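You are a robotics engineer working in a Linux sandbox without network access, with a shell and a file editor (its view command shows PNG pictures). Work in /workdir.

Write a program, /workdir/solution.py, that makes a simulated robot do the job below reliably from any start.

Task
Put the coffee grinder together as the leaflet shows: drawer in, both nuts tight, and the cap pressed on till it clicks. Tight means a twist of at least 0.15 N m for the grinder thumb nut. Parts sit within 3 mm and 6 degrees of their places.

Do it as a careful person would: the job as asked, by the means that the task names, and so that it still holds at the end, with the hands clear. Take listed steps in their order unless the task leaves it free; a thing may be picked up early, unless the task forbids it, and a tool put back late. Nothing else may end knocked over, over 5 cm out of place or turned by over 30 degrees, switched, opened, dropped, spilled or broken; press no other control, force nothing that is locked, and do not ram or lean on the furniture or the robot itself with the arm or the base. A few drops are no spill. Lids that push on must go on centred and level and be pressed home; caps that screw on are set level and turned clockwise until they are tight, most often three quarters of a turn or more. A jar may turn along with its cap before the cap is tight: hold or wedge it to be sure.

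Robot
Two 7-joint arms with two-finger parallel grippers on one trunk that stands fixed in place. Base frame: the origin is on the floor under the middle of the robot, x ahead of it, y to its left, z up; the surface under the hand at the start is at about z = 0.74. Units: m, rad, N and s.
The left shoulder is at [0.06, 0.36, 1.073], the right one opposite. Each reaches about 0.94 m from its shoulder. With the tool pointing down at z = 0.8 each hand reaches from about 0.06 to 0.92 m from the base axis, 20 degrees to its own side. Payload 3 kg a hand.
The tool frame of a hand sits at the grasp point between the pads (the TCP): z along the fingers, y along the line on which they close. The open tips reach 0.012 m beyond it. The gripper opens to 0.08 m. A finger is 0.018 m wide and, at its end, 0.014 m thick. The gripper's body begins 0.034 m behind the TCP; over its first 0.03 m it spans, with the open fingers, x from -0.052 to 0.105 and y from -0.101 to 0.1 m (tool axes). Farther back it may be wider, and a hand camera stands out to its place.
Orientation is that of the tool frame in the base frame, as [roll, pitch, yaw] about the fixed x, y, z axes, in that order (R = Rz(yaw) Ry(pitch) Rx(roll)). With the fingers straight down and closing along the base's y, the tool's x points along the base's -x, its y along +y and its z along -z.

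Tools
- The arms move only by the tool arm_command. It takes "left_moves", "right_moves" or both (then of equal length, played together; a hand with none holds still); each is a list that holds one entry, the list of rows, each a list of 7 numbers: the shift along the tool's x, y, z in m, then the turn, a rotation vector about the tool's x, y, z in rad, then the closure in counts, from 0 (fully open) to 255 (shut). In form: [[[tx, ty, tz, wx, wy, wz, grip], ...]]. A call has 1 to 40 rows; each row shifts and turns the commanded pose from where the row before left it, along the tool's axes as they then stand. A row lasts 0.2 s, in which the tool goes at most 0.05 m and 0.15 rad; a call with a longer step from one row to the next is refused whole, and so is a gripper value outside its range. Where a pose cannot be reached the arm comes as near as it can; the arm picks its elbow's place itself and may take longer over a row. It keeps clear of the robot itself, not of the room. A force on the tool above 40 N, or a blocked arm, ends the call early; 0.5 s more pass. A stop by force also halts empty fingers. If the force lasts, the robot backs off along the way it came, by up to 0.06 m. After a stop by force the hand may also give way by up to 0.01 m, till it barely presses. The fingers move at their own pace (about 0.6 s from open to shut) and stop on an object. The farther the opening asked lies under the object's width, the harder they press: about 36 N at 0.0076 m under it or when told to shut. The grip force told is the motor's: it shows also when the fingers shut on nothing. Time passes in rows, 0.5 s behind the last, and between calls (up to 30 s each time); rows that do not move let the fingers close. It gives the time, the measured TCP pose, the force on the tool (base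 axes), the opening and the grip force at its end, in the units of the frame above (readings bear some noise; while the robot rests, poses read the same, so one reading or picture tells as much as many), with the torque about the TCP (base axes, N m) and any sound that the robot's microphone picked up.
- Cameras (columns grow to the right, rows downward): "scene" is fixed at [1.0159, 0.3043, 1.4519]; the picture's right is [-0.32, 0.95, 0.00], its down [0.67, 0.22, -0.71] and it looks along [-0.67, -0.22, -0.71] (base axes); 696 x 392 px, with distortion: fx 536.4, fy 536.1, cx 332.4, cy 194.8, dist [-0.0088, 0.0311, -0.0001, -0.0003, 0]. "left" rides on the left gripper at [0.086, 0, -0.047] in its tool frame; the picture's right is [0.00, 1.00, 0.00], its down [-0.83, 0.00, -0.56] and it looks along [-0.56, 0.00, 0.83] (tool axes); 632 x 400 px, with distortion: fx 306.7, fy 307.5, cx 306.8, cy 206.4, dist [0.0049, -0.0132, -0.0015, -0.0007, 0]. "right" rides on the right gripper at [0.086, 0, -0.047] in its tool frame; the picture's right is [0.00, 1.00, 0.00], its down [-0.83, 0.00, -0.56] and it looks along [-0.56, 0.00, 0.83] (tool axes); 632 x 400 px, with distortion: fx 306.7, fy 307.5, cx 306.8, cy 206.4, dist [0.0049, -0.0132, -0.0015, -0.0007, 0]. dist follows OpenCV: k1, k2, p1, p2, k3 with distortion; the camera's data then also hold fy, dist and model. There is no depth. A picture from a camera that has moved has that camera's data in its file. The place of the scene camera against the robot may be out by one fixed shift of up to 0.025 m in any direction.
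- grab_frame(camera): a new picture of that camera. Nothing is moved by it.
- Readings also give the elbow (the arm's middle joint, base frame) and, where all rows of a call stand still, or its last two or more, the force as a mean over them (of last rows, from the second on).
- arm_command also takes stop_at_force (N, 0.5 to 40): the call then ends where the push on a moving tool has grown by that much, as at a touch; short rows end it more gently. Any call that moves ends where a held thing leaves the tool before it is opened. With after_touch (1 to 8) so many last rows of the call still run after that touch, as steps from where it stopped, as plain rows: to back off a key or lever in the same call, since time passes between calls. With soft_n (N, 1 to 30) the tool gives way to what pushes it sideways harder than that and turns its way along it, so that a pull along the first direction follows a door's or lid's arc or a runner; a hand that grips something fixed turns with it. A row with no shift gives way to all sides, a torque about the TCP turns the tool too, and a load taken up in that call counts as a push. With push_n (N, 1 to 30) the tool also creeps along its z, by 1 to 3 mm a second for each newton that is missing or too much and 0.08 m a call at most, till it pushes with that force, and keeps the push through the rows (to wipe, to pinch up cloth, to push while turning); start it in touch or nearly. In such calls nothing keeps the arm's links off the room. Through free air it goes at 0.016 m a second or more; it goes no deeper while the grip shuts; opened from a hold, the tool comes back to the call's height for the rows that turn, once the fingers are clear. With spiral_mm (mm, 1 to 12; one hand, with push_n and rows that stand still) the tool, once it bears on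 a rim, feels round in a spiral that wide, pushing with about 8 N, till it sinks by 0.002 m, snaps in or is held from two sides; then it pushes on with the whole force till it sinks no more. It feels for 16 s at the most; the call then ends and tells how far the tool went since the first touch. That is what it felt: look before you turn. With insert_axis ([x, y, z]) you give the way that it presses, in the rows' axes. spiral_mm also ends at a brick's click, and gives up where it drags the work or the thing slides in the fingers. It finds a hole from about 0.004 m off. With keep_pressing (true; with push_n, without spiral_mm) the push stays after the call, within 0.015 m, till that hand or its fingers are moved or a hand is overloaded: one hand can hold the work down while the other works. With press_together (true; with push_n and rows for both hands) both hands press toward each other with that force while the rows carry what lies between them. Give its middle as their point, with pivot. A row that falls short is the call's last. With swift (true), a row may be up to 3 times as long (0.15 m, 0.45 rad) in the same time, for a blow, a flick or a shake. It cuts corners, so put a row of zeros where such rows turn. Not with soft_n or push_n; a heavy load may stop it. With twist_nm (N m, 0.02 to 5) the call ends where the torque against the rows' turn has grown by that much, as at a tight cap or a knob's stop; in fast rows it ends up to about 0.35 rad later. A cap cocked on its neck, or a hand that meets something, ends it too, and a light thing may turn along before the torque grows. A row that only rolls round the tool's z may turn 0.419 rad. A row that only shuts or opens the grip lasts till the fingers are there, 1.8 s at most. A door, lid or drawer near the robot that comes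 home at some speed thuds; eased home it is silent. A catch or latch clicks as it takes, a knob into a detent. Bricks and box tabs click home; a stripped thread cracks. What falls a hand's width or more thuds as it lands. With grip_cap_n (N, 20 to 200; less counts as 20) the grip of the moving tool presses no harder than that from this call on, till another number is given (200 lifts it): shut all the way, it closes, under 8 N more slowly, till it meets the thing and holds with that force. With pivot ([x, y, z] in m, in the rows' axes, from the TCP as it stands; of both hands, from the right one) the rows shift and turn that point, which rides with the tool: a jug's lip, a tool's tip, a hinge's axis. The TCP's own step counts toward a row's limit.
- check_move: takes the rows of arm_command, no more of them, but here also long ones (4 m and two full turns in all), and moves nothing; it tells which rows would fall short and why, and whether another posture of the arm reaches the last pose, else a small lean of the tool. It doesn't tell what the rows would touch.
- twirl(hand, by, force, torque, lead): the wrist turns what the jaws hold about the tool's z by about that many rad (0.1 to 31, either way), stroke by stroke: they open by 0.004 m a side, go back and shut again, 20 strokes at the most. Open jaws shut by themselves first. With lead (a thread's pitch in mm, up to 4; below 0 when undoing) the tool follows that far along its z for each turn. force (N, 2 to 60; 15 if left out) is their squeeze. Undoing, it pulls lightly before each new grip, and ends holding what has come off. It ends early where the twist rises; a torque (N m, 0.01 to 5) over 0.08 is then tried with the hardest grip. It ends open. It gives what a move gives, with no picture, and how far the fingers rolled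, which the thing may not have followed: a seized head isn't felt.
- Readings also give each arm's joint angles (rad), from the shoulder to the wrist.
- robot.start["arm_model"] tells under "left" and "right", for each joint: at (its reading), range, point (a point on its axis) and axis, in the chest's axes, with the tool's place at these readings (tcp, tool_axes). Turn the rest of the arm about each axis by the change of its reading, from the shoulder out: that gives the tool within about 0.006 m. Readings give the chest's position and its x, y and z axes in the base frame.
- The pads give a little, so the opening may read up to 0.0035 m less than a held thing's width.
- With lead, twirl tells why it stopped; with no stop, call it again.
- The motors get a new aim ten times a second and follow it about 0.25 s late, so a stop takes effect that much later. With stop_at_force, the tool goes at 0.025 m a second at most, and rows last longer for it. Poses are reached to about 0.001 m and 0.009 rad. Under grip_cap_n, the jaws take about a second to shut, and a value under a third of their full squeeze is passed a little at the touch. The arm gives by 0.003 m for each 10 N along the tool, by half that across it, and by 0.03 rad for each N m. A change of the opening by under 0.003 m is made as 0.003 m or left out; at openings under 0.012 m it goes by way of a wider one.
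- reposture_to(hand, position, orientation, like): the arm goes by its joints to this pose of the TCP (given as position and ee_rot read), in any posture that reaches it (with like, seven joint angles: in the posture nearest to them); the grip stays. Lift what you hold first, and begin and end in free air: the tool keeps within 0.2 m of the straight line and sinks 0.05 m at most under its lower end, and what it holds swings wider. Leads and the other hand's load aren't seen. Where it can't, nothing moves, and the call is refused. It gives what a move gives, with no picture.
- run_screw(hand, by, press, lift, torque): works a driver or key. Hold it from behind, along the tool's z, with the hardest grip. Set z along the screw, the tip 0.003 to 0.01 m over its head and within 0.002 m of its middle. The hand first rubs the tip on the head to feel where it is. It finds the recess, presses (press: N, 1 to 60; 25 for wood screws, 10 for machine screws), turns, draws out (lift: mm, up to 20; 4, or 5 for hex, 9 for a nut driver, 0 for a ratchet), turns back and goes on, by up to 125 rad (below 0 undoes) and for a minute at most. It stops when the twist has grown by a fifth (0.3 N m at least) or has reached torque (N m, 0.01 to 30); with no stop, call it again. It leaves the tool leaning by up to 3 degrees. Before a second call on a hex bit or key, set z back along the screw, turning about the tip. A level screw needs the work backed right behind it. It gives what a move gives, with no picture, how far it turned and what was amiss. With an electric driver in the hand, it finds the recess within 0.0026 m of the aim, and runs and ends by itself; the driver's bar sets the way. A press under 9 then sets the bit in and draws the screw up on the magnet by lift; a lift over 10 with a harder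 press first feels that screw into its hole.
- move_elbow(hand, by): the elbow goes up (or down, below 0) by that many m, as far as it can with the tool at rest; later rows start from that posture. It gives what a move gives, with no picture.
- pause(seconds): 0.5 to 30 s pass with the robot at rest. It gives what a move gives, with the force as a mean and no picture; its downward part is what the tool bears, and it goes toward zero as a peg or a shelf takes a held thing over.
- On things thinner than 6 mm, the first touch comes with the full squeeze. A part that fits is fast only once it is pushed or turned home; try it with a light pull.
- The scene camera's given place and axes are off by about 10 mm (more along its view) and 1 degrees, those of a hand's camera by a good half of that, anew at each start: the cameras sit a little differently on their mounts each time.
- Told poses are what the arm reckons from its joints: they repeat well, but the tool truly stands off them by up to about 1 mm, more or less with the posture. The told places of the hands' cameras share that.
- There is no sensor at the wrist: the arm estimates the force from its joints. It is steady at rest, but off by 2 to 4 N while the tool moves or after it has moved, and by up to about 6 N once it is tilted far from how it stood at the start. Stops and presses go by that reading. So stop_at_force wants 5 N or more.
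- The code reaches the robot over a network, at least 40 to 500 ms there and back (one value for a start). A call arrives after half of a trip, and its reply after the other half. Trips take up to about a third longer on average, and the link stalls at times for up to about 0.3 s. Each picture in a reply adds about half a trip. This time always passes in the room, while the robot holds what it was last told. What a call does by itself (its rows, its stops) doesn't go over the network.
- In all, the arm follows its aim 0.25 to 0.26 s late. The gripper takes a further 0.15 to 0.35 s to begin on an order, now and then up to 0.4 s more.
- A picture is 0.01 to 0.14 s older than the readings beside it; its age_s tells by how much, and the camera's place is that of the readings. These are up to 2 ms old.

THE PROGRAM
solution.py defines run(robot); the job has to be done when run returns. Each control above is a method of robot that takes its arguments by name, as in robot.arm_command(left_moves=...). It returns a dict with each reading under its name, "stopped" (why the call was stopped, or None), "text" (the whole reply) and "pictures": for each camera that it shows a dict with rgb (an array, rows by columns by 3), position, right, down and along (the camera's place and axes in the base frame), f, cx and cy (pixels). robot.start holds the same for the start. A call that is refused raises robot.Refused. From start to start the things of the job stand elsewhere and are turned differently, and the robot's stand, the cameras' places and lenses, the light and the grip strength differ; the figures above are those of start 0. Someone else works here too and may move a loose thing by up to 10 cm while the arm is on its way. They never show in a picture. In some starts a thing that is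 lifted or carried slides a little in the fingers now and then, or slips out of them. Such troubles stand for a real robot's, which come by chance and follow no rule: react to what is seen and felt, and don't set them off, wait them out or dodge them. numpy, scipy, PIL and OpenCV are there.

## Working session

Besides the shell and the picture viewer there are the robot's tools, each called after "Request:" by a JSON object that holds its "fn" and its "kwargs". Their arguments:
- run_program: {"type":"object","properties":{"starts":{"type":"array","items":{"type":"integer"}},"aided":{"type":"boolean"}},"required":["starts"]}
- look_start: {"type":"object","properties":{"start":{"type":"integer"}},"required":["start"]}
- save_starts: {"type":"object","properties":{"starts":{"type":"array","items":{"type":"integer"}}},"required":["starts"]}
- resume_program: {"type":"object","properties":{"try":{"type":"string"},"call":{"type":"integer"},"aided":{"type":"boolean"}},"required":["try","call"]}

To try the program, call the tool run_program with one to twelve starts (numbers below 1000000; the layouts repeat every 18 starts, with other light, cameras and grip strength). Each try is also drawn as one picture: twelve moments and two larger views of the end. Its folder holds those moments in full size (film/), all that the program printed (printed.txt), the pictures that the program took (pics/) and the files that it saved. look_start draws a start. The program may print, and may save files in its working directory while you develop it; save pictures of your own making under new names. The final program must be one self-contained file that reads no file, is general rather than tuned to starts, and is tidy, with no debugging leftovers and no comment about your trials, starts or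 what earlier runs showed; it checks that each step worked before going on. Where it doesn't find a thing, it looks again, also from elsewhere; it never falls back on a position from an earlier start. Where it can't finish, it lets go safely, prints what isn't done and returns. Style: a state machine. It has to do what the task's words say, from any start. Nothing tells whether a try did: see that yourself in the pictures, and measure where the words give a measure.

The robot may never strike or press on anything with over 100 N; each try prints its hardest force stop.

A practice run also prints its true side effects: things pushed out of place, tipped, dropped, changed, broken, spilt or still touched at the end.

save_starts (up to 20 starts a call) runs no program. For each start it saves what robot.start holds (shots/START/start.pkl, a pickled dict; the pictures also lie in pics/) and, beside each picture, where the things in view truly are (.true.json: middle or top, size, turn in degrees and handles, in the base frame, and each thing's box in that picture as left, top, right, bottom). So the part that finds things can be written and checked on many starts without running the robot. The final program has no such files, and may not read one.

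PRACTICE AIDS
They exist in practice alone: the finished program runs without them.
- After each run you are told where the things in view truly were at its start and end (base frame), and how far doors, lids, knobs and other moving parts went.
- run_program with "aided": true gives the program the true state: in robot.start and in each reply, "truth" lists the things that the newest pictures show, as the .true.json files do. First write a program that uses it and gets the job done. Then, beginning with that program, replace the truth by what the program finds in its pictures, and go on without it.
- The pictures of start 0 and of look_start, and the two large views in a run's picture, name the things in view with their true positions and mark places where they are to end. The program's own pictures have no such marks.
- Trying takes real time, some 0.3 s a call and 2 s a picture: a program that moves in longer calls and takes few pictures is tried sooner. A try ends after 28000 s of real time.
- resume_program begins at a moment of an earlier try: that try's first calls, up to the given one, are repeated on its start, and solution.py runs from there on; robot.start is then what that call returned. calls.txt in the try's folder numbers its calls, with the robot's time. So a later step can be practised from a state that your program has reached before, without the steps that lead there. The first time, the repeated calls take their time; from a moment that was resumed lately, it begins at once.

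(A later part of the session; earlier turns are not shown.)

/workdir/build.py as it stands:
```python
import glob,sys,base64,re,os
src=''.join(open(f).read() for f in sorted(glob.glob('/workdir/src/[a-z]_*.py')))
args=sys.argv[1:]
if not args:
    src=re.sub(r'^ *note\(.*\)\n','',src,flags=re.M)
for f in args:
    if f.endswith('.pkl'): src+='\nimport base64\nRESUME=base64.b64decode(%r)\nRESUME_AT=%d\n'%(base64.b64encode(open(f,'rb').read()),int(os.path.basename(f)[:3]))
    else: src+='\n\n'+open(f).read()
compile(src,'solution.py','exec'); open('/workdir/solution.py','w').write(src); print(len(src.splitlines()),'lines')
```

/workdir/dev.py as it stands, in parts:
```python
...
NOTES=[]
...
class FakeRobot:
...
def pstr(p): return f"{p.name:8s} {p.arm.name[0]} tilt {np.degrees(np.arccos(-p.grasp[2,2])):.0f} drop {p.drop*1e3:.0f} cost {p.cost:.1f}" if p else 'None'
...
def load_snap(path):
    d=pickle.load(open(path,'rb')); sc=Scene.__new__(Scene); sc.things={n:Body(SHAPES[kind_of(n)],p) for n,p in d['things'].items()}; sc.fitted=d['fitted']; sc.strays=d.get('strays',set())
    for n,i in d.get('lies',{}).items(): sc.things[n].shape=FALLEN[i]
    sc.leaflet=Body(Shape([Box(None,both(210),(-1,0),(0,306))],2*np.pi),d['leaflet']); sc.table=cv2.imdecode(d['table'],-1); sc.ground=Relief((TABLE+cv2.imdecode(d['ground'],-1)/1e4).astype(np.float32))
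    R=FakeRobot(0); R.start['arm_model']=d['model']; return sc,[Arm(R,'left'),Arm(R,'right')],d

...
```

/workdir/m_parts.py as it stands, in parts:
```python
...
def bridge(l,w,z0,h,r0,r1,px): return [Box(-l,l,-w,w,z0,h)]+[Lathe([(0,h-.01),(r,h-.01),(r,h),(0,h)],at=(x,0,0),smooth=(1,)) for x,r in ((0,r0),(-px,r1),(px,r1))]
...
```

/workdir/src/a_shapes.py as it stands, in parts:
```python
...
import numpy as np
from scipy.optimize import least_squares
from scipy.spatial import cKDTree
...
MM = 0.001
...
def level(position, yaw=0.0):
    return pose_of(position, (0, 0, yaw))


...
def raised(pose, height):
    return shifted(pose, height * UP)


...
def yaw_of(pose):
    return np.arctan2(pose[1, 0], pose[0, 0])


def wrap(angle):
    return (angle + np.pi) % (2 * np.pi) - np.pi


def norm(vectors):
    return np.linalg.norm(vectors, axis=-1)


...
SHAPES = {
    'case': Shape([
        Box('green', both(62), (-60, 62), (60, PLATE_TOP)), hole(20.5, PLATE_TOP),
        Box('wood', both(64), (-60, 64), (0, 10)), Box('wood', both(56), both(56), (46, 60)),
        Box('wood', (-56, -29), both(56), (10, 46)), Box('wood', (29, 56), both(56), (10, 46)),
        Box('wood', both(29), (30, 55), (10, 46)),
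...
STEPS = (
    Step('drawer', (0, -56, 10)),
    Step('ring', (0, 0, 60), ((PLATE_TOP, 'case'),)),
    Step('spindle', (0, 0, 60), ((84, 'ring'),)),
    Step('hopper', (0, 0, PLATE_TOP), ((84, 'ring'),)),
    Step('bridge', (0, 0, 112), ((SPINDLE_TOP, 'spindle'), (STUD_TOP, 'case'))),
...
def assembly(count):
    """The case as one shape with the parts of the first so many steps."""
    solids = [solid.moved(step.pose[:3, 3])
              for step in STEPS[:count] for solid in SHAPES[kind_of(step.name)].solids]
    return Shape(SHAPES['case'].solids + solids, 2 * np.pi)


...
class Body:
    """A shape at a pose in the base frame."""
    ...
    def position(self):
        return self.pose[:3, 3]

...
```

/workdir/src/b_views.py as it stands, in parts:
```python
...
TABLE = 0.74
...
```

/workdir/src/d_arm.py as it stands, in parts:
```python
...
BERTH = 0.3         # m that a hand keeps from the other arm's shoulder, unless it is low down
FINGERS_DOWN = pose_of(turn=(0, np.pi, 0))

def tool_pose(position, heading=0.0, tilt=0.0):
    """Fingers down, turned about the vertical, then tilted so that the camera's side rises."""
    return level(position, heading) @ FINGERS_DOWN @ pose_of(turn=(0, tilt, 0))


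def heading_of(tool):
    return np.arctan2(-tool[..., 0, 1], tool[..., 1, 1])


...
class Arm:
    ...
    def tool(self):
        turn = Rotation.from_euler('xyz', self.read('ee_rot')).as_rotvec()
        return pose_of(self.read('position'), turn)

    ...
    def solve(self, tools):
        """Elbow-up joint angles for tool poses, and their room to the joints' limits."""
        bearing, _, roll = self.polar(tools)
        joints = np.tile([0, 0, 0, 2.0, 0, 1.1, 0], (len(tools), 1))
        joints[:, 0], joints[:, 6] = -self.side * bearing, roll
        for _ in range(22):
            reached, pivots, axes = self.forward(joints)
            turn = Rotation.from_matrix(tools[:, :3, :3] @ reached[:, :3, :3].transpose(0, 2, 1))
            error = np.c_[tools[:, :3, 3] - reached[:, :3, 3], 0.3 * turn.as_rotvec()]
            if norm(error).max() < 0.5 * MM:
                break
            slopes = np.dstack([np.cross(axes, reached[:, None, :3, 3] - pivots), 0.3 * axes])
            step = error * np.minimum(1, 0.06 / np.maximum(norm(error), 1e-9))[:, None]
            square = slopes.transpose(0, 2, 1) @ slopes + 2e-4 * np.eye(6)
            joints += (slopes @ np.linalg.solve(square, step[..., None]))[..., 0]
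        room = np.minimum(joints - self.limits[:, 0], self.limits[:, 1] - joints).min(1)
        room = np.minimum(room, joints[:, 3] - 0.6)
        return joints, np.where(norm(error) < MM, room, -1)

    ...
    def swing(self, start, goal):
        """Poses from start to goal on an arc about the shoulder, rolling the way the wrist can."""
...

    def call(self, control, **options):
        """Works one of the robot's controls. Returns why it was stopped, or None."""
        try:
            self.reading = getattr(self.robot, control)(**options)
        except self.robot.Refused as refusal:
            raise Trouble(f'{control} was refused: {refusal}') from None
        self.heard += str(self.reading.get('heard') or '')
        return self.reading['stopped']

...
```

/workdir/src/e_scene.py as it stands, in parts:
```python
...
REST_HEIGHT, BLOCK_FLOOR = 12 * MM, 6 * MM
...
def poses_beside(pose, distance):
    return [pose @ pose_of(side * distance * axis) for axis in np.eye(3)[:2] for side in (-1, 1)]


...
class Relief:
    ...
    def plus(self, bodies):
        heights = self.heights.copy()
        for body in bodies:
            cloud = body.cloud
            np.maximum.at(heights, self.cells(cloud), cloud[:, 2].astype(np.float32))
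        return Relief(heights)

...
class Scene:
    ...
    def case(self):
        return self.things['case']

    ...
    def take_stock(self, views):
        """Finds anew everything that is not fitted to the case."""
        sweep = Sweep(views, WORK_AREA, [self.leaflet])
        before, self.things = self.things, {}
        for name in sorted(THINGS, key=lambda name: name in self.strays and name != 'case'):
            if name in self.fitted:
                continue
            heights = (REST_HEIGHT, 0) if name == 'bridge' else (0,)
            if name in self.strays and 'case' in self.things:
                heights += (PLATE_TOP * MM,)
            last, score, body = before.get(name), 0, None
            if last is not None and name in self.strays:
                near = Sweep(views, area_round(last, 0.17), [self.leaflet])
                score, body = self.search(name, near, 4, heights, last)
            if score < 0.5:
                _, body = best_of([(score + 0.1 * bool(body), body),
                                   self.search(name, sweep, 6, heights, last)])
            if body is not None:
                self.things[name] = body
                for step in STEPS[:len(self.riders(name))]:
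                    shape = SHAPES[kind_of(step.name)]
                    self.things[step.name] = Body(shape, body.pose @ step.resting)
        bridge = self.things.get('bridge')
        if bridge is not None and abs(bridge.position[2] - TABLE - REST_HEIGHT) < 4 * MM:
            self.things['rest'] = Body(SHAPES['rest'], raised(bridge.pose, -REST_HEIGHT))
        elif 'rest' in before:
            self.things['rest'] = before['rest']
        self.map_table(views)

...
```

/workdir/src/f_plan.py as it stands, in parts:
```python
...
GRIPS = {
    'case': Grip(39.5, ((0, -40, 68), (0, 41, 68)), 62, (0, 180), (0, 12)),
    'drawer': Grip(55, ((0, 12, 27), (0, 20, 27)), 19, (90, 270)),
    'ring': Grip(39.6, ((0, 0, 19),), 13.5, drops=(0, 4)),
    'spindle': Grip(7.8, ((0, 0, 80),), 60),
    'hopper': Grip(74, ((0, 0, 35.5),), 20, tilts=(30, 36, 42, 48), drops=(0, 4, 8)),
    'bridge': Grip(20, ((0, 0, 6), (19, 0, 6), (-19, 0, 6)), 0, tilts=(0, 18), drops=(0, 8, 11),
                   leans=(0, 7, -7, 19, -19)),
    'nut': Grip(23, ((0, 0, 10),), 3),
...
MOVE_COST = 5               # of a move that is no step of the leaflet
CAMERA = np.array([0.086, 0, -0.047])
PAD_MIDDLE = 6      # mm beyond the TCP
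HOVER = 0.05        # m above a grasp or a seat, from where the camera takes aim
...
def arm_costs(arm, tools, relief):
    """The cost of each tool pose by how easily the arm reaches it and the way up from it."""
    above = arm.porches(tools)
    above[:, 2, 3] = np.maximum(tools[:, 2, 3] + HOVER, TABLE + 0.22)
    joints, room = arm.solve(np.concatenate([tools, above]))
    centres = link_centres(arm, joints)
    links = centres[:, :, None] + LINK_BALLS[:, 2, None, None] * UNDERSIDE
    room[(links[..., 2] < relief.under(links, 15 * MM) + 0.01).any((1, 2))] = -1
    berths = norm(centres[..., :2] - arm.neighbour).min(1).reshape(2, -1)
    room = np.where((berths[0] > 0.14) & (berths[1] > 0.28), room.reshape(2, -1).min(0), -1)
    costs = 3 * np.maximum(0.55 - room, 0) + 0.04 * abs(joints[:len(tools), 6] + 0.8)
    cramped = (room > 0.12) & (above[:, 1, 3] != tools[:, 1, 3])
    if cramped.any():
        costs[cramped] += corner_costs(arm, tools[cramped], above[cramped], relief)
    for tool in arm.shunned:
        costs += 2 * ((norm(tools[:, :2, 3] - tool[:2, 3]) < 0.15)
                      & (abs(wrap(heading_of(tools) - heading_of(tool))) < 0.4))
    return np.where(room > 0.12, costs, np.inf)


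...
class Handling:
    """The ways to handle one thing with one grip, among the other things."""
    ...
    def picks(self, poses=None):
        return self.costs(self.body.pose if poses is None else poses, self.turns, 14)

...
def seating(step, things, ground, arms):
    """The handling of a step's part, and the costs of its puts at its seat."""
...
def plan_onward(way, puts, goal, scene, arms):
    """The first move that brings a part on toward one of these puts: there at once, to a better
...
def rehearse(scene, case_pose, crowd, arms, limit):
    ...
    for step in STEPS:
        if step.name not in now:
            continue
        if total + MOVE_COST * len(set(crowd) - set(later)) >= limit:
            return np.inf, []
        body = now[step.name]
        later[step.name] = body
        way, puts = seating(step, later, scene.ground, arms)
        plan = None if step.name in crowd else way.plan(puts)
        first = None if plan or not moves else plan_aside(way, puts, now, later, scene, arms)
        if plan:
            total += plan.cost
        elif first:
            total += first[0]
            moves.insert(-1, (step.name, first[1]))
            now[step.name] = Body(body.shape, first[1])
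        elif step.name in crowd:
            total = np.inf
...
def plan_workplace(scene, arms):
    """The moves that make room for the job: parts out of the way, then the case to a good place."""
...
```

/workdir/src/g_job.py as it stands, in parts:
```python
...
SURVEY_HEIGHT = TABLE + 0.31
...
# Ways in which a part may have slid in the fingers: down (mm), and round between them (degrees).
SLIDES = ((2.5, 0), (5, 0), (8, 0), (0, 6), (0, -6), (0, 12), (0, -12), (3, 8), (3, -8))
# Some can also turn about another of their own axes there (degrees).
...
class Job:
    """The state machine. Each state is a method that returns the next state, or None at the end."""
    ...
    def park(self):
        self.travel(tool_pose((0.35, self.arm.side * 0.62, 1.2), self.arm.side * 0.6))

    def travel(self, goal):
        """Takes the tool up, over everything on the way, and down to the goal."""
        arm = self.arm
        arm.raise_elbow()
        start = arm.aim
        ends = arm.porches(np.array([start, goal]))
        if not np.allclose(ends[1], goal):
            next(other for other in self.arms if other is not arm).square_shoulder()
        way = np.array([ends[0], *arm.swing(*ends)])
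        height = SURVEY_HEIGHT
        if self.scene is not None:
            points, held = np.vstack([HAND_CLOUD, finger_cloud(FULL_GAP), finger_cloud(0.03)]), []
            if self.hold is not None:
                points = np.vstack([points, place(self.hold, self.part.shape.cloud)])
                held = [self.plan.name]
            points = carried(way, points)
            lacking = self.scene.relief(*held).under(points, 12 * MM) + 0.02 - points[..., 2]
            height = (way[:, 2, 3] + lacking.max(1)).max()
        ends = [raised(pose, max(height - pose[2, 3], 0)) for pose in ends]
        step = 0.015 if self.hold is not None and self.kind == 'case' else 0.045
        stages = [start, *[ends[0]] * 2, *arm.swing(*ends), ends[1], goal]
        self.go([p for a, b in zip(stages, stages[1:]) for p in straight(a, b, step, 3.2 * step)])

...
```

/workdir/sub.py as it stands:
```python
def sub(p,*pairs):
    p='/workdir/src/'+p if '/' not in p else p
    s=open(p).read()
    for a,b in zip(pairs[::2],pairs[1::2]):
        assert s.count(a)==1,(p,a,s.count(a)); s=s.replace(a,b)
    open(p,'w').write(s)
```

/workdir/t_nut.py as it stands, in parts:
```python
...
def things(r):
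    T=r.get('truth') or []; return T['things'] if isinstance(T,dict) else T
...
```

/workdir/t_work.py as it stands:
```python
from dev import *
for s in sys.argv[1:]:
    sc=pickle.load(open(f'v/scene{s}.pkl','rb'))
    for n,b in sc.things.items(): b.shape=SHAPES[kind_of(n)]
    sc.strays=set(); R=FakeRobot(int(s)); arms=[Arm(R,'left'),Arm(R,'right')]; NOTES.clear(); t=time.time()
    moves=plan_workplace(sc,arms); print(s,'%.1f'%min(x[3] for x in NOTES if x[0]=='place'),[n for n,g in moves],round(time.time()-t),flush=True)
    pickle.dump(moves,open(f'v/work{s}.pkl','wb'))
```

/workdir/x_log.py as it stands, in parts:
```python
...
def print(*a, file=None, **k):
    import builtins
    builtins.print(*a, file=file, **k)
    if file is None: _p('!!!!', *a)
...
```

```bash
cd /workdir; cat t_h.py; cat > /tmp/e2.py <<'E'
from sub import sub
sub('g_job.py', '''SLIDES = ((2.5, 0), (5, 0), (8, 0), (0, 6), (0, -6), (0, 12), (0, -12), (3, 8), (3, -8))''',
'''SLIDES = ((2.5, 0), (5, 0), (8, 0), (11, 0), (14, 0), (17, 0), (20, 0),
          (0, 6), (0, -6), (0, 12), (0, -12), (3, 8), (3, -8))''',
'''        height = SURVEY_HEIGHT
        if self.scene is not None:''', '''        floors = np.full(len(way), SURVEY_HEIGHT)
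        if self.scene is not None:''',
'''            height = (way[:, 2, 3] + lacking.max(1)).max()
        ends = [raised(pose, max(height - pose[2, 3], 0)) for pose in ends]
        step = 0.015 if self.hold is not None and self.kind == 'case' else 0.045
        stages = [start, *[ends[0]] * 2, *arm.swing(*ends), ends[1], goal]
''', '''            floors = way[:, 2, 3] + lacking.max(1)
        way[:, 2, 3] = np.linspace(*np.maximum(ends[:, 2, 3], floors.max()), len(way))
        way = arm.within_reach(way, maximum_filter1d(floors, 3))
        step = 0.015 if self.hold is not None and self.kind == 'case' else 0.045
        stages = [start, way[0], *way, way[-1], goal]
''')
sub('a_shapes.py', 'from scipy.optimize', 'from scipy.ndimage import maximum_filter1d\nfrom scipy.optimize')
sub('d_arm.py', '''    def call(self, control, **options):''', '''    def within_reach(self, tools, floors):
        """The tool poses; those for which the arm would have to stretch sink toward their floors."""
        tools = tools.copy()
        while True:
            high = (self.solve(tools)[0][:, 3] < STRETCHED) & (tools[:, 2, 3] > floors)
            if not high.any():
                return tools
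            tools[high, 2, 3] = np.maximum(tools[high, 2, 3] - 0.015, floors[high])

    def call(self, control, **options):''',
'''joints[:, 3] - 0.6)''', '''joints[:, 3] - STRETCHED)''',
'''FINGERS_DOWN =''', '''STRETCHED = 0.6     # rad of the elbow
FINGERS_DOWN =''')
sub('f_plan.py', '''        costs += 2 * ((norm(tools[:, :2, 3] - tool[:2, 3]) < 0.15)
                      & (abs(wrap(heading_of(tools) - heading_of(tool))) < 0.4))
''', '''        alike = abs(wrap(heading_of(tools) - heading_of(tool))) < 0.4
        costs += (norm(tools[:, :2, 3] - tool[:2, 3]) < 0.15) * np.where(alike, 2, 1)
''',
'''        plan = None if step.name in crowd else way.plan(puts)
''', '''        way.others = way.others.plus(Body(assembly(STEPS.index(step)), pose)
                                     for pose in poses_beside(case_pose, CASE_DRIFT))
        plan = None if step.name in crowd else way.plan(puts)
''',
'''CAMERA = np''', '''CASE_DRIFT = 4 * MM         # the case may come to stand this far from where it was meant to
CAMERA = np''',
'''((0, 0, 6), (19, 0, 6), (-19, 0, 6)), 0, tilts=(0, 18), drops=(0, 8, 11),
                   leans''', '''((0, 0, 6), (19, 0, 6), (-19, 0, 6), (0, 0, 7.5)), 0, tilts=(0, 18),
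                   drops=(0, 8, 11), leans''')
E
PYTHONPATH=/workdir python3 /tmp/e2.py; OMP_NUM_THREADS=1 python3 t_h.py spindle 027_start83 | cut -c1-200 | head -20
```

```text
from dev import *
import re,os
for run in sys.argv[2:]:
    N=load_notes(run); C=pickle.load(open(f'runs/{run}/calls.pkl','rb'))
    for n in N:
        if n['what']!='held' or kind_of(n['name']) not in sys.argv[1].split(',') or n.get('lie') is not None: continue
        T=C[n['call']-1][2].get('truth') or []; T=T['things'] if isinstance(T,dict) else T
        T=[t for t in T if NAMES.get(t['name'],[0])[0]==kind_of(n['name'])]
        if not T: continue
        t=T[0]; b=n['body']; sc=[b]+n['others']
        def rep(): return '%.2f tilt %4.1f dyaw %5.1f d %s'%(merit(b,n['views'],sc),np.degrees(np.arccos(b.pose[2,2])),np.degrees(wrap(2*(np.radians(t['yaw'])-yaw_of(b.pose)))/2),np.round((t['centre']-b.middle)*1e3,1))
        o=rep(); t0=time.time(); fit_in_hand(b,n['views'][0],sc,np.array(SWIVELS.get(kind_of(n['name']),(0,0,0))))
        print(run[4:],n['call'],n['name'][:3],'true',t.get('tilt'),'|',o,'->',rep(),'%.1fs'%(time.time()-t0))
start83 122 spi true 0 | 0.71 tilt  1.4 dyaw -55.4 d [ 0.3  0.2 -7.3] -> 0.82 tilt  0.6 dyaw -55.4 d [ 0.4  0.6 -4.4] 0.5s
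start83 124 spi true 1 | 0.83 tilt  2.0 dyaw -55.4 d [-0.6 -1.4 -5.3] -> 0.80 tilt  2.1 dyaw -55.4 d [-0.7 -1.5 -5.3] 0.4s
start83 135 spi true 3 | 0.80 tilt  2.3 dyaw -44.6 d [-0.5  1.2 -4.4] -> 0.81 tilt  2.4 dyaw -44.6 d [-0.4  1.3 -4.4] 0.3s
start83 137 spi true 1 | 0.78 tilt  1.4 dyaw -44.1 d [ 0.2  0.4 -4. ] -> 0.78 tilt  1.4 dyaw -44.1 d [ 0.2  0.4 -4. ] 0.5s
start83 148 spi true 1 | 0.81 tilt  0.2 dyaw -44.0 d [ 0.4  1.2 -3.2] -> 0.82 tilt  0.2 dyaw -44.0 d [ 0.4  1.3 -3.2] 0.3s
start83 150 spi true 1 | 0.83 tilt  0.2 dyaw -44.5 d [-0.3  1.5 -3.4] -> 0.83 tilt  0.2 dyaw -44.5 d [-0.3  1.5 -3.4] 0.4s
start83 160 spi true 1 | 0.85 tilt  1.0 dyaw -44.0 d [ 1.5  1.2 -0.2] -> 0.85 tilt  1.1 dyaw -44.0 d [ 1.5  1.2 -0.3] 0.3s
start83 201 spi true 0 | 0.82 tilt  0.1 dyaw -87.5 d [-0.8 -0.1  0.5] -> 0.83 tilt  0.1 dyaw -87.5 d [-0.7 -0.1  0.5] 0.3s
start83 203 spi true 0 | 0.79 tilt  0.1 dyaw -87.0 d [-0.7  0.   0.3] -> 0.79 tilt  0.1 dyaw -87.0 d [-0.7  0.1  0.3] 0.4s
```

```bash
cd /workdir; cat > t_tr.py <<'E'
from dev import *
sc,arms,d=load_snap('runs/027_start81/snaps/220_pick.pkl')
j=Job(FakeRobot(0)); j.arms=arms; j.scene=sc; j.arm=a=arms[1]; a.raise_elbow=lambda:None
a.aim=tool_pose((0.35,-.62,1.2),-.6)
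def go(poses):
    P=np.array(poses); q,room=a.solve(P); print(np.c_[P[:,:3,3],q[:,3],room][::2].round(2).T); a.aim=P[-1]
j.go=go; p=d['plan']; j.travel(raised(level(sc.things['nut 1'].position,yaw_of(sc.things['nut 1'].pose))@p['pick_turn']@p['grasp'],HOVER)); j.park()
E
OMP_NUM_THREADS=1 python3 t_tr.py; (OMP_NUM_THREADS=1 timeout 1500 python3 - 6 0 1 2 3 4 5 7 8 < t_work.py > v/w1.txt 2>&1 &) ; OMP_NUM_THREADS=1 timeout 560 python3 - 9 10 11 12 13 14 15 16 17 < t_work.py; sleep 100; cat v/w1.txt
```

```text
[[ 0.35  0.38  0.43  0.48  0.54  0.59  0.63  0.68  0.71  0.74  0.76  0.78  0.78  0.78  0.78  0.78]
 [-0.62 -0.62 -0.6  -0.58 -0.55 -0.51 -0.46 -0.4  -0.34 -0.27 -0.19 -0.11 -0.04 -0.02 -0.02 -0.02]
 [ 1.2   1.19  1.18  1.16  1.15  1.14  1.12  1.11  1.09  1.08  1.07  1.05  1.02  0.99  0.92  0.84]
 [ 2.27  2.24  2.18  2.12  2.04  1.95  1.84  1.73  1.59  1.44  1.25  0.98  0.73  0.64  0.83  0.86]
 [ 0.77  0.79  0.85  0.92  1.    1.09  1.19  1.13  0.99  0.84  0.65  0.38  0.13  0.04  0.23  0.26]]
[[ 0.78  0.78  0.78  0.78  0.78  0.76  0.74  0.71  0.68  0.63  0.59  0.54  0.48  0.43  0.38  0.35]
 [-0.02 -0.02 -0.02 -0.04 -0.11 -0.19 -0.27 -0.34 -0.4  -0.46 -0.51 -0.55 -0.58 -0.6  -0.62 -0.62]
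 [ 0.84  0.92  0.99  1.02  1.05  1.07  1.08  1.09  1.11  1.12  1.14  1.15  1.16  1.18  1.19  1.2 ]
 [ 0.86  0.83  0.64  0.73  0.98  1.25  1.44  1.59  1.73  1.84  1.95  2.04  2.12  2.18  2.24  2.27]
 [ 0.26  0.23  0.04  0.13  0.38  0.65  0.84  0.99  1.13  1.19  1.09  1.    0.92  0.85  0.79  0.77]]
9 31.6 ['drawer', 'case'] 68
10 27.8 ['nut 1', 'case'] 15
11 26.9 ['cap', 'case'] 16
12 21.0 ['case'] 4
13 14.5 [] 1
14 22.9 ['case'] 6
15 24.5 ['case'] 18
16 20.9 [] 1
17 24.8 ['case'] 7
6 41.3 ['ring', 'nut 2', 'case'] 56
0 21.2 ['case'] 2
1 31.8 ['cap', 'case'] 45
2 26.8 [] 18
3 35.8 ['drawer', 'cap', 'case'] 39
4 23.1 [] 8
5 23.2 ['case'] 5
7 28.3 ['nut 2', 'case'] 17
8 31.3 ['case'] 26
```

```bash
cd /workdir; cat > t_78b.py <<'E'
from dev import *
sc,arms,d=load_snap('runs/027_start78/snaps/030_choose.pkl'); sc2,_,_=load_snap('runs/027_start78/snaps/144_choose.pkl')
print(sc.things['bridge'].position*1e3,sc2.things['bridge'].position*1e3,np.degrees(yaw_of(sc2.case.pose)))
for n in sc2.things:
    t=dict(sc2.things); 
    if n=='bridge': continue
    del t[n]; print(n,Handling('bridge',t,sc2.ground,arms,GRIPS['bridge']).picks().min().round(1),end='; ')
print(pstr(plan_onward(*seating(STEPS[4],sc2.things,sc2.ground,arms),None,sc2,arms)[0]))
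t=time.time(); m=plan_workplace(sc,arms); print(time.time()-t,[(n,g[:2,3],np.degrees(yaw_of(g))) for n,g in m])
for x in NOTES:
    if x[0]=='place' and x[3]<100: print(x[1][:2,3],np.degrees(yaw_of(x[1])).round(),x[2:])
E
OMP_NUM_THREADS=1 python3 t_78b.py | cut -c1-400
```

```text
[ 375.16 -240.19  751.97] [ 375.16 -240.19  751.97] -127.96734140116189
case 2.2; hopper inf; drawer inf; block inf; spindle inf; crank inf; ring inf; cap inf; spacer inf; nut 1 inf; nut 2 inf; rest inf; None
82.5478937625885 [('ring', array([ 0.54, -0.14]), np.float64(0.0)), ('nut 2', array([ 0.48, -0.1 ]), np.float64(0.0)), ('case', array([ 0.34, -0.03]), np.float64(127.37458485273937))]
[ 0.36 -0.13] -98.0 ([], np.float64(78.9276189311137), [])
[ 0.49 -0.16] -113.0 ([], np.float64(44.69970328213976), ['nut 2', 'spacer', 'case'])
[ 0.36 -0.04] -98.0 (['ring'], np.float64(43.83712153724662), ['ring', 'nut 2', 'case'])
[ 0.31 -0.02] -98.0 (['ring'], np.float64(44.18548684631313), ['ring', 'nut 2', 'case'])
[ 0.34 -0.03] -143.0 (['ring'], np.float64(42.06361712363744), ['ring', 'nut 2', 'case'])
[ 0.36 -0.04] -53.0 (['ring'], np.float64(42.82366593782146), ['ring', 'nut 2', 'case'])
[ 0.35 -0.04] -8.0 (['ring'], np.float64(47.19060004137539), ['ring', 'nut 2', 'cap', 'case'])
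[ 0.33 -0.03] 172.0 (['ring'], np.float64(42.61409143593655), ['ring', 'nut 2', 'case'])
[ 0.35 -0.04] 37.0 (['ring'], np.float64(41.77628132435474), ['ring', 'nut 2', 'case'])
[ 0.34 -0.03] 127.0 (['ring'], np.float64(40.760036134039986), ['ring', 'nut 2', 'case'])
[ 0.67 -0.  ] -173.0 (['drawer'], np.float64(45.98402243656008), ['drawer', 'nut 2', 'cap', 'case'])
```

```bash
cd /workdir; cat mkdrop.py x_drop.py; grep -ah "left the tool" runs/0[12]*/log.txt | grep '!!!!' | sed 's/: the move was stopped: stopped//; s/: the held.*//' | awk '{$1="";$2="";print}' | tr '\n' ';'
```

```text
import pickle,sys
# usage: mkdrop.py 2=ring,cap 7=spindle ...
D={}
for a in sys.argv[1:]:
    s,p=a.split('='); D[tuple(pickle.load(open(f'shots/{int(s)%18}/start.pkl','rb'))['left_position'])]=[x.replace('_',' ') for x in p.split(',') if x]
open('x_drop.py','w').write('_DROPS = %r\n'%D+'''_TODO = []; _go = Job.go; _run0 = _run; _RNG = np.random.default_rng()
def _dropping(self, poses):
    if self.hold is not None and self.goal is None and self.plan.name in _TODO and len(poses) > 6:
        _TODO.remove(self.plan.name); k = max(1, int(len(poses) * _RNG.uniform(.1, .6)))
        self.arm.follow(poses[:k]); self.arm.ask_gap(self.plan.grip.opening(10)); self.arm.follow(poses[k:k + 3]); self.arm.set_gap(0)
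        _p('DROP', self.plan.name, k, len(poses), self.arm.tool[:3, 3] * 1e3, self.arm.heard); raise Trouble('test drop')
    _go(self, poses)
Job.go = _dropping
def _run(robot):
    _TODO.extend(_DROPS[min(_DROPS, key=lambda k: norm(np.array(k) - robot.start['left_position']))]); _run0(robot)
''')
_DROPS = {(0.4085, 0.353, 1.0357): ['ring', 'cap'], (0.5979, 0.2379, 1.0287): ['spindle', 'spacer'], (0.5554, 0.1267, 1.0334): ['crank'], (0.4743, 0.3369, 1.0582): ['hopper', 'nut 2']}
_TODO = []; _go = Job.go; _run0 = _run; _RNG = np.random.default_rng()
def _dropping(self, poses):
    if self.hold is not None and self.goal is None and self.plan.name in _TODO and len(poses) > 6:
        _TODO.remove(self.plan.name); k = max(1, int(len(poses) * _RNG.uniform(.1, .6)))
        self.arm.follow(poses[:k]); self.arm.ask_gap(self.plan.grip.opening(10)); self.arm.follow(poses[k:k + 3]); self.arm.set_gap(0)
        _p('DROP', self.plan.name, k, len(poses), self.arm.tool[:3, 3] * 1e3, self.arm.heard); raise Trouble('test drop')
    _go(self, poses)
Job.go = _dropping
def _run(robot):
    _TODO.extend(_DROPS[min(_DROPS, key=lambda k: norm(np.array(k) - robot.start['left_position']))]); _run0(robot)
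  nut 2 in row 11 (right hand);  drawer in row 6 (right hand);  drawer in row 5 (left hand);  crank in row 4 (left hand);  crank in row 10 (left hand);  drawer in row 21 (right hand);  drawer in row 22 (left hand);  crank in row 3 (right hand);  drawer in row 3 (left hand);  ring in row 6 (left hand);
```

```bash
cd /workdir; cat > /tmp/e3.py <<'E'
from sub import sub
sub('e_scene.py', '''        before, self.things = self.things, {}
''', '''        before = self.things
        self.things = {name: body for name, body in before.items() if name == 'rest'}
''', '''        if bridge is not None and abs(bridge.position[2] - TABLE - REST_HEIGHT) < 4 * MM:
            self.things['rest'] = Body(SHAPES['rest'], raised(bridge.pose, -REST_HEIGHT))
        elif 'rest' in before:
            self.things['rest'] = before['rest']
''', '''        if (bridge is not None and not {'bridge', 'rest'} <= self.strays | set(before) - {'bridge'}
                and abs(bridge.position[2] - TABLE - REST_HEIGHT) < 4 * MM):
            self.things['rest'] = Body(SHAPES['rest'], raised(bridge.pose, -REST_HEIGHT))
''')
sub('e_scene.py', '''        if (bridge is not None and not {'bridge', 'rest'} <= self.strays | set(before) - {'bridge'}
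                and abs(bridge.position[2] - TABLE - REST_HEIGHT) < 4 * MM):
''', '''        on_rest = bridge is not None and abs(bridge.position[2] - TABLE - REST_HEIGHT) < 4 * MM
        if on_rest and not ('bridge' in self.strays and 'rest' in before):
''')
E
PYTHONPATH=/workdir python3 /tmp/e3.py; sed -i 's/int(s)%18/int(s)/' mkdrop.py; python3 mkdrop.py 9=spacer 24=cap 14=bridge,nut_1 11=hopper 3=spindle 16=ring,bridge; cat x_drop.py | head -1; python3 build.py x_log.py x_drop.py
```

```text
_DROPS = {(0.5875, 0.2739, 1.0294): ['spacer'], (0.6584, 0.1555, 1.0436): ['cap'], (0.5271, 0.1599, 1.0661): ['bridge', 'nut 1'], (0.5468, 0.3241, 1.0753): ['hopper'], (0.5672, 0.1542, 1.0953): ['spindle'], (0.4816, 0.2042, 1.0244): ['ring', 'bridge']}
2636 lines
```

Request:
{"fn": "run_program", "kwargs": {"starts": [9,24,14,11,3,16], "aided": true}}

```text
start 9: the program ran to its end; ended at 1739 s after 659 calls; force stops 0; side effects: cg spacer on the floor; picture: runs/028_start9/film.png
truly, at the start (base frame, m): grinder case middle [0.613, 0.029, 0.805], turned -94.0 degrees; grounds drawer middle [0.488, 0.102, 0.758], turned -179.0 degrees; grinding ring middle [0.338, 0.073, 0.752], turned 54.0 degrees; grinder spindle middle [0.729, -0.097, 0.798], turned -171.0 degrees; brass hopper middle [0.862, 0.026, 0.758], turned 37.0 degrees; green bridge middle [0.492, -0.094, 0.756], turned 173.0 degrees; black spacer middle [0.549, 0.182, 0.75], turned 2.0 degrees; grinder crank middle [0.748, 0.056, 0.759], turned 42.0 degrees; grinder thumb nut middle [0.477, -0.034, 0.747], turned 66.0 degrees; grinder thumb nut middle [0.776, -0.022, 0.747], turned 98.0 degrees; red dome cap middle [0.706, 0.125, 0.748], turned -135.0 degrees; grinder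 leaflet middle [0.61, -0.244, 0.873], turned 180.0 degrees; spindle block middle [0.729, -0.097, 0.75], turned -171.0 degrees; box leaflet middle [0.68, -0.456, 0.873], turned 0.0 degrees; bridge rest middle [0.492, -0.094, 0.746], turned 173.0 degrees
truly, at the end (base frame, m): grinder case middle [0.469, 0.104, 0.805], turned 26.0 degrees; grounds drawer middle [0.482, 0.077, 0.768], turned 26.0 degrees; grinding ring middle [0.47, 0.102, 0.812], turned 87.0 degrees; grinder spindle middle [0.47, 0.101, 0.852], turned -140.0 degrees; brass hopper middle [0.471, 0.102, 0.83], turned 103.0 degrees; green bridge middle [0.469, 0.101, 0.856], turned 26.0 degrees; grinder crank middle [0.803, 0.074, 0.759], turned 35.0 degrees; grinder thumb nut middle [0.514, 0.124, 0.867], turned 55.0 degrees; grinder thumb nut middle [0.425, 0.08, 0.867], turned 88.0 degrees; red dome cap middle [0.706, 0.125, 0.748], turned -135.0 degrees
hopper: the move was stopped: stopped in row 1 (right hand): the arm was blocked (forearm on something outside); the commanded pose is now the measured one
spacer: test drop
spacer: no way was found to make the next move
spacer: no way was found to make the next move
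spacer: no way was found to make the next move
spacer: no way was found to make the next move
spacer: no way was found to make the next move
spacer: no way was found to make the next move
spacer: no way was found to make the next move
spacer: no way was found to make the next move
spacer: no way was found to make the next move
spacer: no way was found to make the next move
spacer: no way was found to make the next move
spacer: no way was found to make the next move
Not done: spacer, crank, cap

start 24: the program ran to its end; ended at 1834 s after 693 calls; force stops 0; side effects: none; picture: runs/028_start24/film.png
truly, at the start (base frame, m): grinder case middle [0.361, -0.126, 0.805], turned -98.0 degrees; grounds drawer middle [0.659, -0.035, 0.758], turned 23.0 degrees; grinding ring middle [0.382, -0.006, 0.752], turned 93.0 degrees; grinder spindle middle [0.599, -0.201, 0.798], turned -154.0 degrees; brass hopper middle [0.753, -0.226, 0.758], turned -103.0 degrees; green bridge middle [0.376, -0.24, 0.756], turned -170.0 degrees; black spacer middle [0.533, -0.063, 0.75], turned -164.0 degrees; grinder crank middle [0.521, -0.011, 0.759], turned -1.0 degrees; grinder thumb nut middle [0.516, 0.032, 0.747], turned -96.0 degrees; grinder thumb nut middle [0.255, -0.336, 0.747], turned 10.0 degrees; red dome cap middle [0.574, -0.058, 0.748], turned -96.0 degrees; grinder leaflet middle [0.51, -0.394, 0.873], turned 180.0 degrees; box leaflet middle [0.58, -0.606, 0.873], turned 0.0 degrees; spindle block middle [0.599, -0.201, 0.75], turned -154.0 degrees; bridge rest middle [0.376, -0.24, 0.746], turned -170.0 degrees
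truly, at the end (base frame, m): grinder case middle [0.496, -0.16, 0.805], turned -114.0 degrees; grounds drawer middle [0.469, -0.148, 0.768], turned -114.0 degrees; grinding ring middle [0.495, -0.158, 0.812], turned 114.0 degrees; grinder spindle middle [0.494, -0.159, 0.852], turned -97.0 degrees; brass hopper middle [0.495, -0.159, 0.83], turned -95.0 degrees; green bridge middle [0.494, -0.158, 0.856], turned -114.0 degrees; black spacer middle [0.493, -0.159, 0.87], turned -124.0 degrees; grinder crank middle [0.477, -0.194, 0.896], turned -115.0 degrees; grinder thumb nut middle [0.514, -0.113, 0.867], turned -114.0 degrees; grinder thumb nut middle [0.474, -0.205, 0.867], turned -81.0 degrees; red dome cap middle [0.53, -0.093, 0.749], turned 146.0 degrees; box leaflet middle [0.58, -0.606, 0.873], turned 0.0 degrees
cap: test drop
cap: no way was found to make the next move
cap: no way was found to make the next move
cap: no way was found to make the next move
cap: no way was found to make the next move
cap: no way was found to make the next move
cap: no way was found to make the next move
cap: no way was found to make the next move
cap: no way was found to make the next move
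cap: no way was found to make the next move
cap: no way was found to make the next move
cap: no way was found to make the next move
cap: no way was found to make the next move
Not done: cap

start 14: the program ran to its end; ended at 1513 s after 487 calls; force stops 0; side effects: none; picture: runs/028_start14/film.png
truly, at the start (base frame, m): grinder case middle [0.499, -0.061, 0.805], turned -178.0 degrees; grounds drawer middle [0.482, 0.178, 0.758], turned 103.0 degrees; grinding ring middle [0.349, 0.027, 0.752], turned -98.0 degrees; grinder spindle middle [0.609, -0.073, 0.798], turned -179.0 degrees; brass hopper middle [0.723, -0.054, 0.758], turned -179.0 degrees; green bridge middle [0.327, -0.061, 0.756], turned 164.0 degrees; black spacer middle [0.638, 0.044, 0.75], turned 1.0 degrees; grinder crank middle [0.264, 0.045, 0.759], turned -93.0 degrees; grinder thumb nut middle [0.521, 0.031, 0.747], turned 2.0 degrees; grinder thumb nut middle [0.371, 0.127, 0.747], turned -164.0 degrees; red dome cap middle [0.595, 0.051, 0.748], turned 31.0 degrees; grinder leaflet middle [0.51, -0.244, 0.873], turned 180.0 degrees; spindle block middle [0.609, -0.073, 0.75], turned -179.0 degrees; bridge rest middle [0.327, -0.061, 0.746], turned 164.0 degrees; box leaflet middle [0.58, -0.456, 0.873], turned 0.0 degrees; centre cap middle [0.82, -0.075, 0.748], turned 180.0 degrees
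truly, at the end (base frame, m): grinder case middle [0.471, -0.068, 0.805], turned -178.0 degrees; grounds drawer middle [0.469, -0.038, 0.768], turned -178.0 degrees; grinding ring middle [0.471, -0.065, 0.812], turned -138.0 degrees; grinder spindle middle [0.471, -0.065, 0.852], turned 150.0 degrees; brass hopper middle [0.47, -0.065, 0.83], turned -24.0 degrees; green bridge middle [0.373, -0.053, 0.744], turned 116.0 degrees; black spacer middle [0.638, 0.044, 0.75], turned 1.0 degrees; grinder crank middle [0.264, 0.045, 0.759], turned -93.0 degrees; grinder thumb nut middle [0.602, 0.141, 0.747], turned -178.0 degrees; grinder thumb nut middle [0.371, 0.127, 0.747], turned -164.0 degrees; red dome cap middle [0.595, 0.051, 0.748], turned 31.0 degrees
hopper: the hopper lies otherwise than it did
bridge: test drop
bridge: no way was found to make the next move
bridge: no way was found to make the next move
bridge: no way was found to make the next move
bridge: no way was found to make the next move
bridge: no way was found to make the next move
bridge: no way was found to make the next move
bridge: no way was found to make the next move
bridge: no way was found to make the next move
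bridge: no way was found to make the next move
bridge: no way was found to make the next move
bridge: no way was found to make the next move
bridge: no way was found to make the next move
Not done: bridge, nut 1, nut 2, spacer, crank, cap

start 11: the program ran to its end; ended at 979 s after 473 calls; force stops 0; side effects: none; picture: runs/028_start11/film.png
truly, at the start (base frame, m): grinder case middle [0.552, -0.024, 0.805], turned 100.0 degrees; grounds drawer middle [0.755, 0.091, 0.758], turned 179.0 degrees; grinding ring middle [0.559, 0.155, 0.752], turned -66.0 degrees; grinder spindle middle [0.727, -0.045, 0.798], turned 152.0 degrees; brass hopper middle [0.855, 0.065, 0.758], turned 122.0 degrees; green bridge middle [0.394, -0.084, 0.756], turned 168.0 degrees; black spacer middle [0.399, 0.01, 0.75], turned -145.0 degrees; grinder crank middle [0.33, 0.107, 0.759], turned 97.0 degrees; grinder thumb nut middle [0.474, 0.168, 0.747], turned 80.0 degrees; grinder thumb nut middle [0.644, 0.134, 0.747], turned 37.0 degrees; red dome cap middle [0.298, -0.186, 0.748], turned 173.0 degrees; grinder leaflet middle [0.597, -0.239, 0.873], turned 179.0 degrees; spindle block middle [0.727, -0.045, 0.75], turned 152.0 degrees; box leaflet middle [0.63, -0.456, 0.873], turned 0.0 degrees; centre cap middle [0.87, -0.075, 0.748], turned 180.0 degrees; enamel clock face middle [0.895, -0.275, 0.754], turned 180.0 degrees
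truly, at the end (base frame, m): grinder case middle [0.575, -0.053, 0.805], turned 159.0 degrees; grounds drawer middle [0.587, -0.025, 0.768], turned 159.0 degrees; grinding ring middle [0.577, -0.05, 0.812], turned -64.0 degrees; grinder spindle middle [0.576, -0.05, 0.853], turned -156.0 degrees; brass hopper middle [0.577, -0.05, 0.83], turned 128.0 degrees; green bridge middle [0.576, -0.051, 0.856], turned 159.0 degrees; black spacer middle [0.576, -0.05, 0.87], turned -167.0 degrees; grinder crank middle [0.54, -0.035, 0.896], turned 159.0 degrees; grinder thumb nut middle [0.623, -0.069, 0.867], turned 67.0 degrees; grinder thumb nut middle [0.529, -0.033, 0.867], turned 19.0 degrees; red dome cap middle [0.575, -0.049, 0.905], turned -165.0 degrees
hopper: test drop
nut 1: the move was stopped: stopped in row 4 (right hand): the held thing left the tool; the commanded pose is now the measured one
spacer: the spacer is not where it was

start 3: the program ran to its end; ended at 1451 s after 486 calls; force stops 0; side effects: cg spindle on the floor; picture: runs/028_start3/film.png
truly, at the start (base frame, m): grinder case middle [0.599, -0.109, 0.805], turned -7.0 degrees; grounds drawer middle [0.596, 0.029, 0.758], turned -77.0 degrees; grinding ring middle [0.428, 0.095, 0.752], turned -79.0 degrees; grinder spindle middle [0.768, -0.168, 0.798], turned 179.0 degrees; brass hopper middle [0.782, 0.027, 0.758], turned -172.0 degrees; green bridge middle [0.414, -0.195, 0.756], turned -164.0 degrees; black spacer middle [0.382, -0.056, 0.75], turned 174.0 degrees; grinder crank middle [0.448, -0.094, 0.759], turned 80.0 degrees; grinder thumb nut middle [0.605, -0.212, 0.747], turned -13.0 degrees; red dome cap middle [0.698, -0.03, 0.748],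 turned -159.0 degrees; grinder leaflet middle [0.61, -0.344, 0.873], turned 180.0 degrees; bridge rest middle [0.414, -0.195, 0.746], turned -164.0 degrees; box leaflet middle [0.68, -0.556, 0.873], turned 0.0 degrees; spindle block middle [0.768, -0.168, 0.75], turned 179.0 degrees
truly, at the end (base frame, m): grinder case middle [0.551, 0.044, 0.805], turned 90.0 degrees; grounds drawer middle [0.581, 0.044, 0.768], turned 90.0 degrees; grinding ring middle [0.554, 0.045, 0.812], turned -93.0 degrees; grinder spindle middle [0.574, 0.126, 0.009], turned -24.0 degrees; brass hopper middle [0.782, 0.027, 0.758], turned -172.0 degrees; green bridge middle [0.414, -0.195, 0.756], turned -164.0 degrees; black spacer middle [0.382, -0.056, 0.75], turned 174.0 degrees; grinder crank middle [0.448, -0.094, 0.759], turned 80.0 degrees; grinder thumb nut middle [0.605, -0.212, 0.747], turned -13.0 degrees; grinder thumb nut middle [0.415, 0.016, 0.747], turned -87.0 degrees; red dome cap middle [0.711, -0.039, 0.748], turned -158.0 degrees
drawer: the move was stopped: stopped in row 19 (right hand): the held thing left the tool; the commanded pose is now the measured one
spindle: test drop
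spindle: no way was found to make the next move
spindle: no way was found to make the next move
spindle: no way was found to make the next move
spindle: no way was found to make the next move
spindle: no way was found to make the next move
spindle: no way was found to make the next move
spindle: no way was found to make the next move
spindle: no way was found to make the next move
spindle: no way was found to make the next move
spindle: no way was found to make the next move
spindle: no way was found to make the next move
spindle: no way was found to make the next move
Not done: spindle, hopper, bridge, nut 1, nut 2, spacer, crank, cap

start 16: the program ran to its end; ended at 1526 s after 490 calls; force stops 0; side effects: none; picture: runs/028_start16/film.png
truly, at the start (base frame, m): grinder case middle [0.514, -0.064, 0.805], turned -174.0 degrees; grounds drawer middle [0.458, 0.111, 0.758], turned 72.0 degrees; grinding ring middle [0.339, 0.054, 0.752], turned -104.0 degrees; grinder spindle middle [0.64, -0.093, 0.798], turned -172.0 degrees; brass hopper middle [0.773, -0.019, 0.758], turned 9.0 degrees; green bridge middle [0.328, -0.151, 0.756], turned 180.0 degrees; black spacer middle [0.552, 0.064, 0.75], turned 169.0 degrees; grinder crank middle [0.671, 0.047, 0.759], turned -103.0 degrees; grinder thumb nut middle [0.364, -0.02, 0.747], turned 175.0 degrees; grinder thumb nut middle [0.297, 0.109, 0.747], turned 59.0 degrees; red dome cap middle [0.616, 0.024, 0.748], turned -71.0 degrees; grinder leaflet middle [0.516, -0.293, 0.873], turned 179.0 degrees; spindle block middle [0.64, -0.093, 0.75], turned -172.0 degrees; box leaflet middle [0.58, -0.506, 0.873], turned 0.0 degrees; centre cap middle [0.82, -0.125, 0.748], turned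 180.0 degrees; bridge rest middle [0.328, -0.151, 0.746], turned 180.0 degrees
truly, at the end (base frame, m): grinder case middle [0.514, -0.065, 0.805], turned -174.0 degrees; grounds drawer middle [0.509, -0.036, 0.768], turned -174.0 degrees; grinding ring middle [0.513, -0.064, 0.812], turned -166.0 degrees; grinder spindle middle [0.514, -0.065, 0.852], turned 171.0 degrees; brass hopper middle [0.512, -0.064, 0.83], turned -124.0 degrees; green bridge middle [0.327, -0.14, 0.748], turned 132.0 degrees; black spacer middle [0.552, 0.064, 0.75], turned 169.0 degrees; grinder crank middle [0.671, 0.047, 0.759], turned -103.0 degrees; grinder thumb nut middle [0.364, -0.02, 0.747], turned 175.0 degrees; grinder thumb nut middle [0.297, 0.109, 0.747], turned 59.0 degrees; red dome cap middle [0.616, 0.024, 0.748], turned -71.0 degrees; red tin middle [0.31, -0.637, 0.75], turned -5.0 degrees
ring: test drop
bridge: test drop
bridge: no way was found to make the next move
bridge: no way was found to make the next move
bridge: no way was found to make the next move
bridge: no way was found to make the next move
bridge: no way was found to make the next move
bridge: no way was found to make the next move
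bridge: no way was found to make the next move
bridge: no way was found to make the next move
bridge: no way was found to make the next move
bridge: no way was found to make the next move
bridge: no way was found to make the next move
bridge: no way was found to make the next move
Not done: bridge, nut 1, nut 2, spacer, crank, cap
```

```bash
cd /workdir; for s in 9 24 14 3 16 11; do echo "-- $s"; grep -a "DROP\|blocked" runs/028_start$s/log.txt | cut -c1-150|head -4; ls runs/028_start$s/snaps | grep choose | tr '\n' ' ' | sed 's/_choose.pkl//g'; echo; done
```

```text
-- 9
129     text: the right forearm leant on something, up to 35 N hardest press of base, trunk or arm so far: 33 N stopped in row 1 (right hand): the arm
129 !!!! hopper: the move was stopped: stopped in row 1 (right hand): the arm was blocked (forearm on something outside); the commanded pose is now th
331 DROP spacer 3 20 [539.7 173.7 942.7] thudthud
031 046 063 089 108 126 155 174 199 259 319 357 384 412 439 467 493 523 549 575 601 631 657 
-- 24
367 DROP cap 6 13 [ 523.  -127.7  945.9] thud
030 047 062 077 106 124 142 162 187 257 318 336 355 395 421 447 476 502 528 555 582 608 636 662 691 
-- 14
151 DROP bridge 10 29 [377.6 -67.2 942.6] thud
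029 044 059 083 102 120 122 140 180 209 235 263 289 317 344 373 402 430 456 485 
-- 3
158 DROP spindle 6 14 [632.1 -13.4 957.7] thudthud, thud
029 047 084 099 127 145 188 214 241 268 296 322 352 378 405 431 459 484 
-- 16
64 DROP ring 5 13 [437.5 -18.6 916.5] thud
159 DROP bridge 2 14 [ 348.7 -148.5  945.9] thud
029 053 092 112 130 148 188 215 243 270 299 325 354 380 407 432 462 488 
-- 11
140 DROP hopper 5 17 [770.4  12.8 964.6] thud
029 047 064 092 111 129 168 187 210 245 313 382 410 429 447 470 
```

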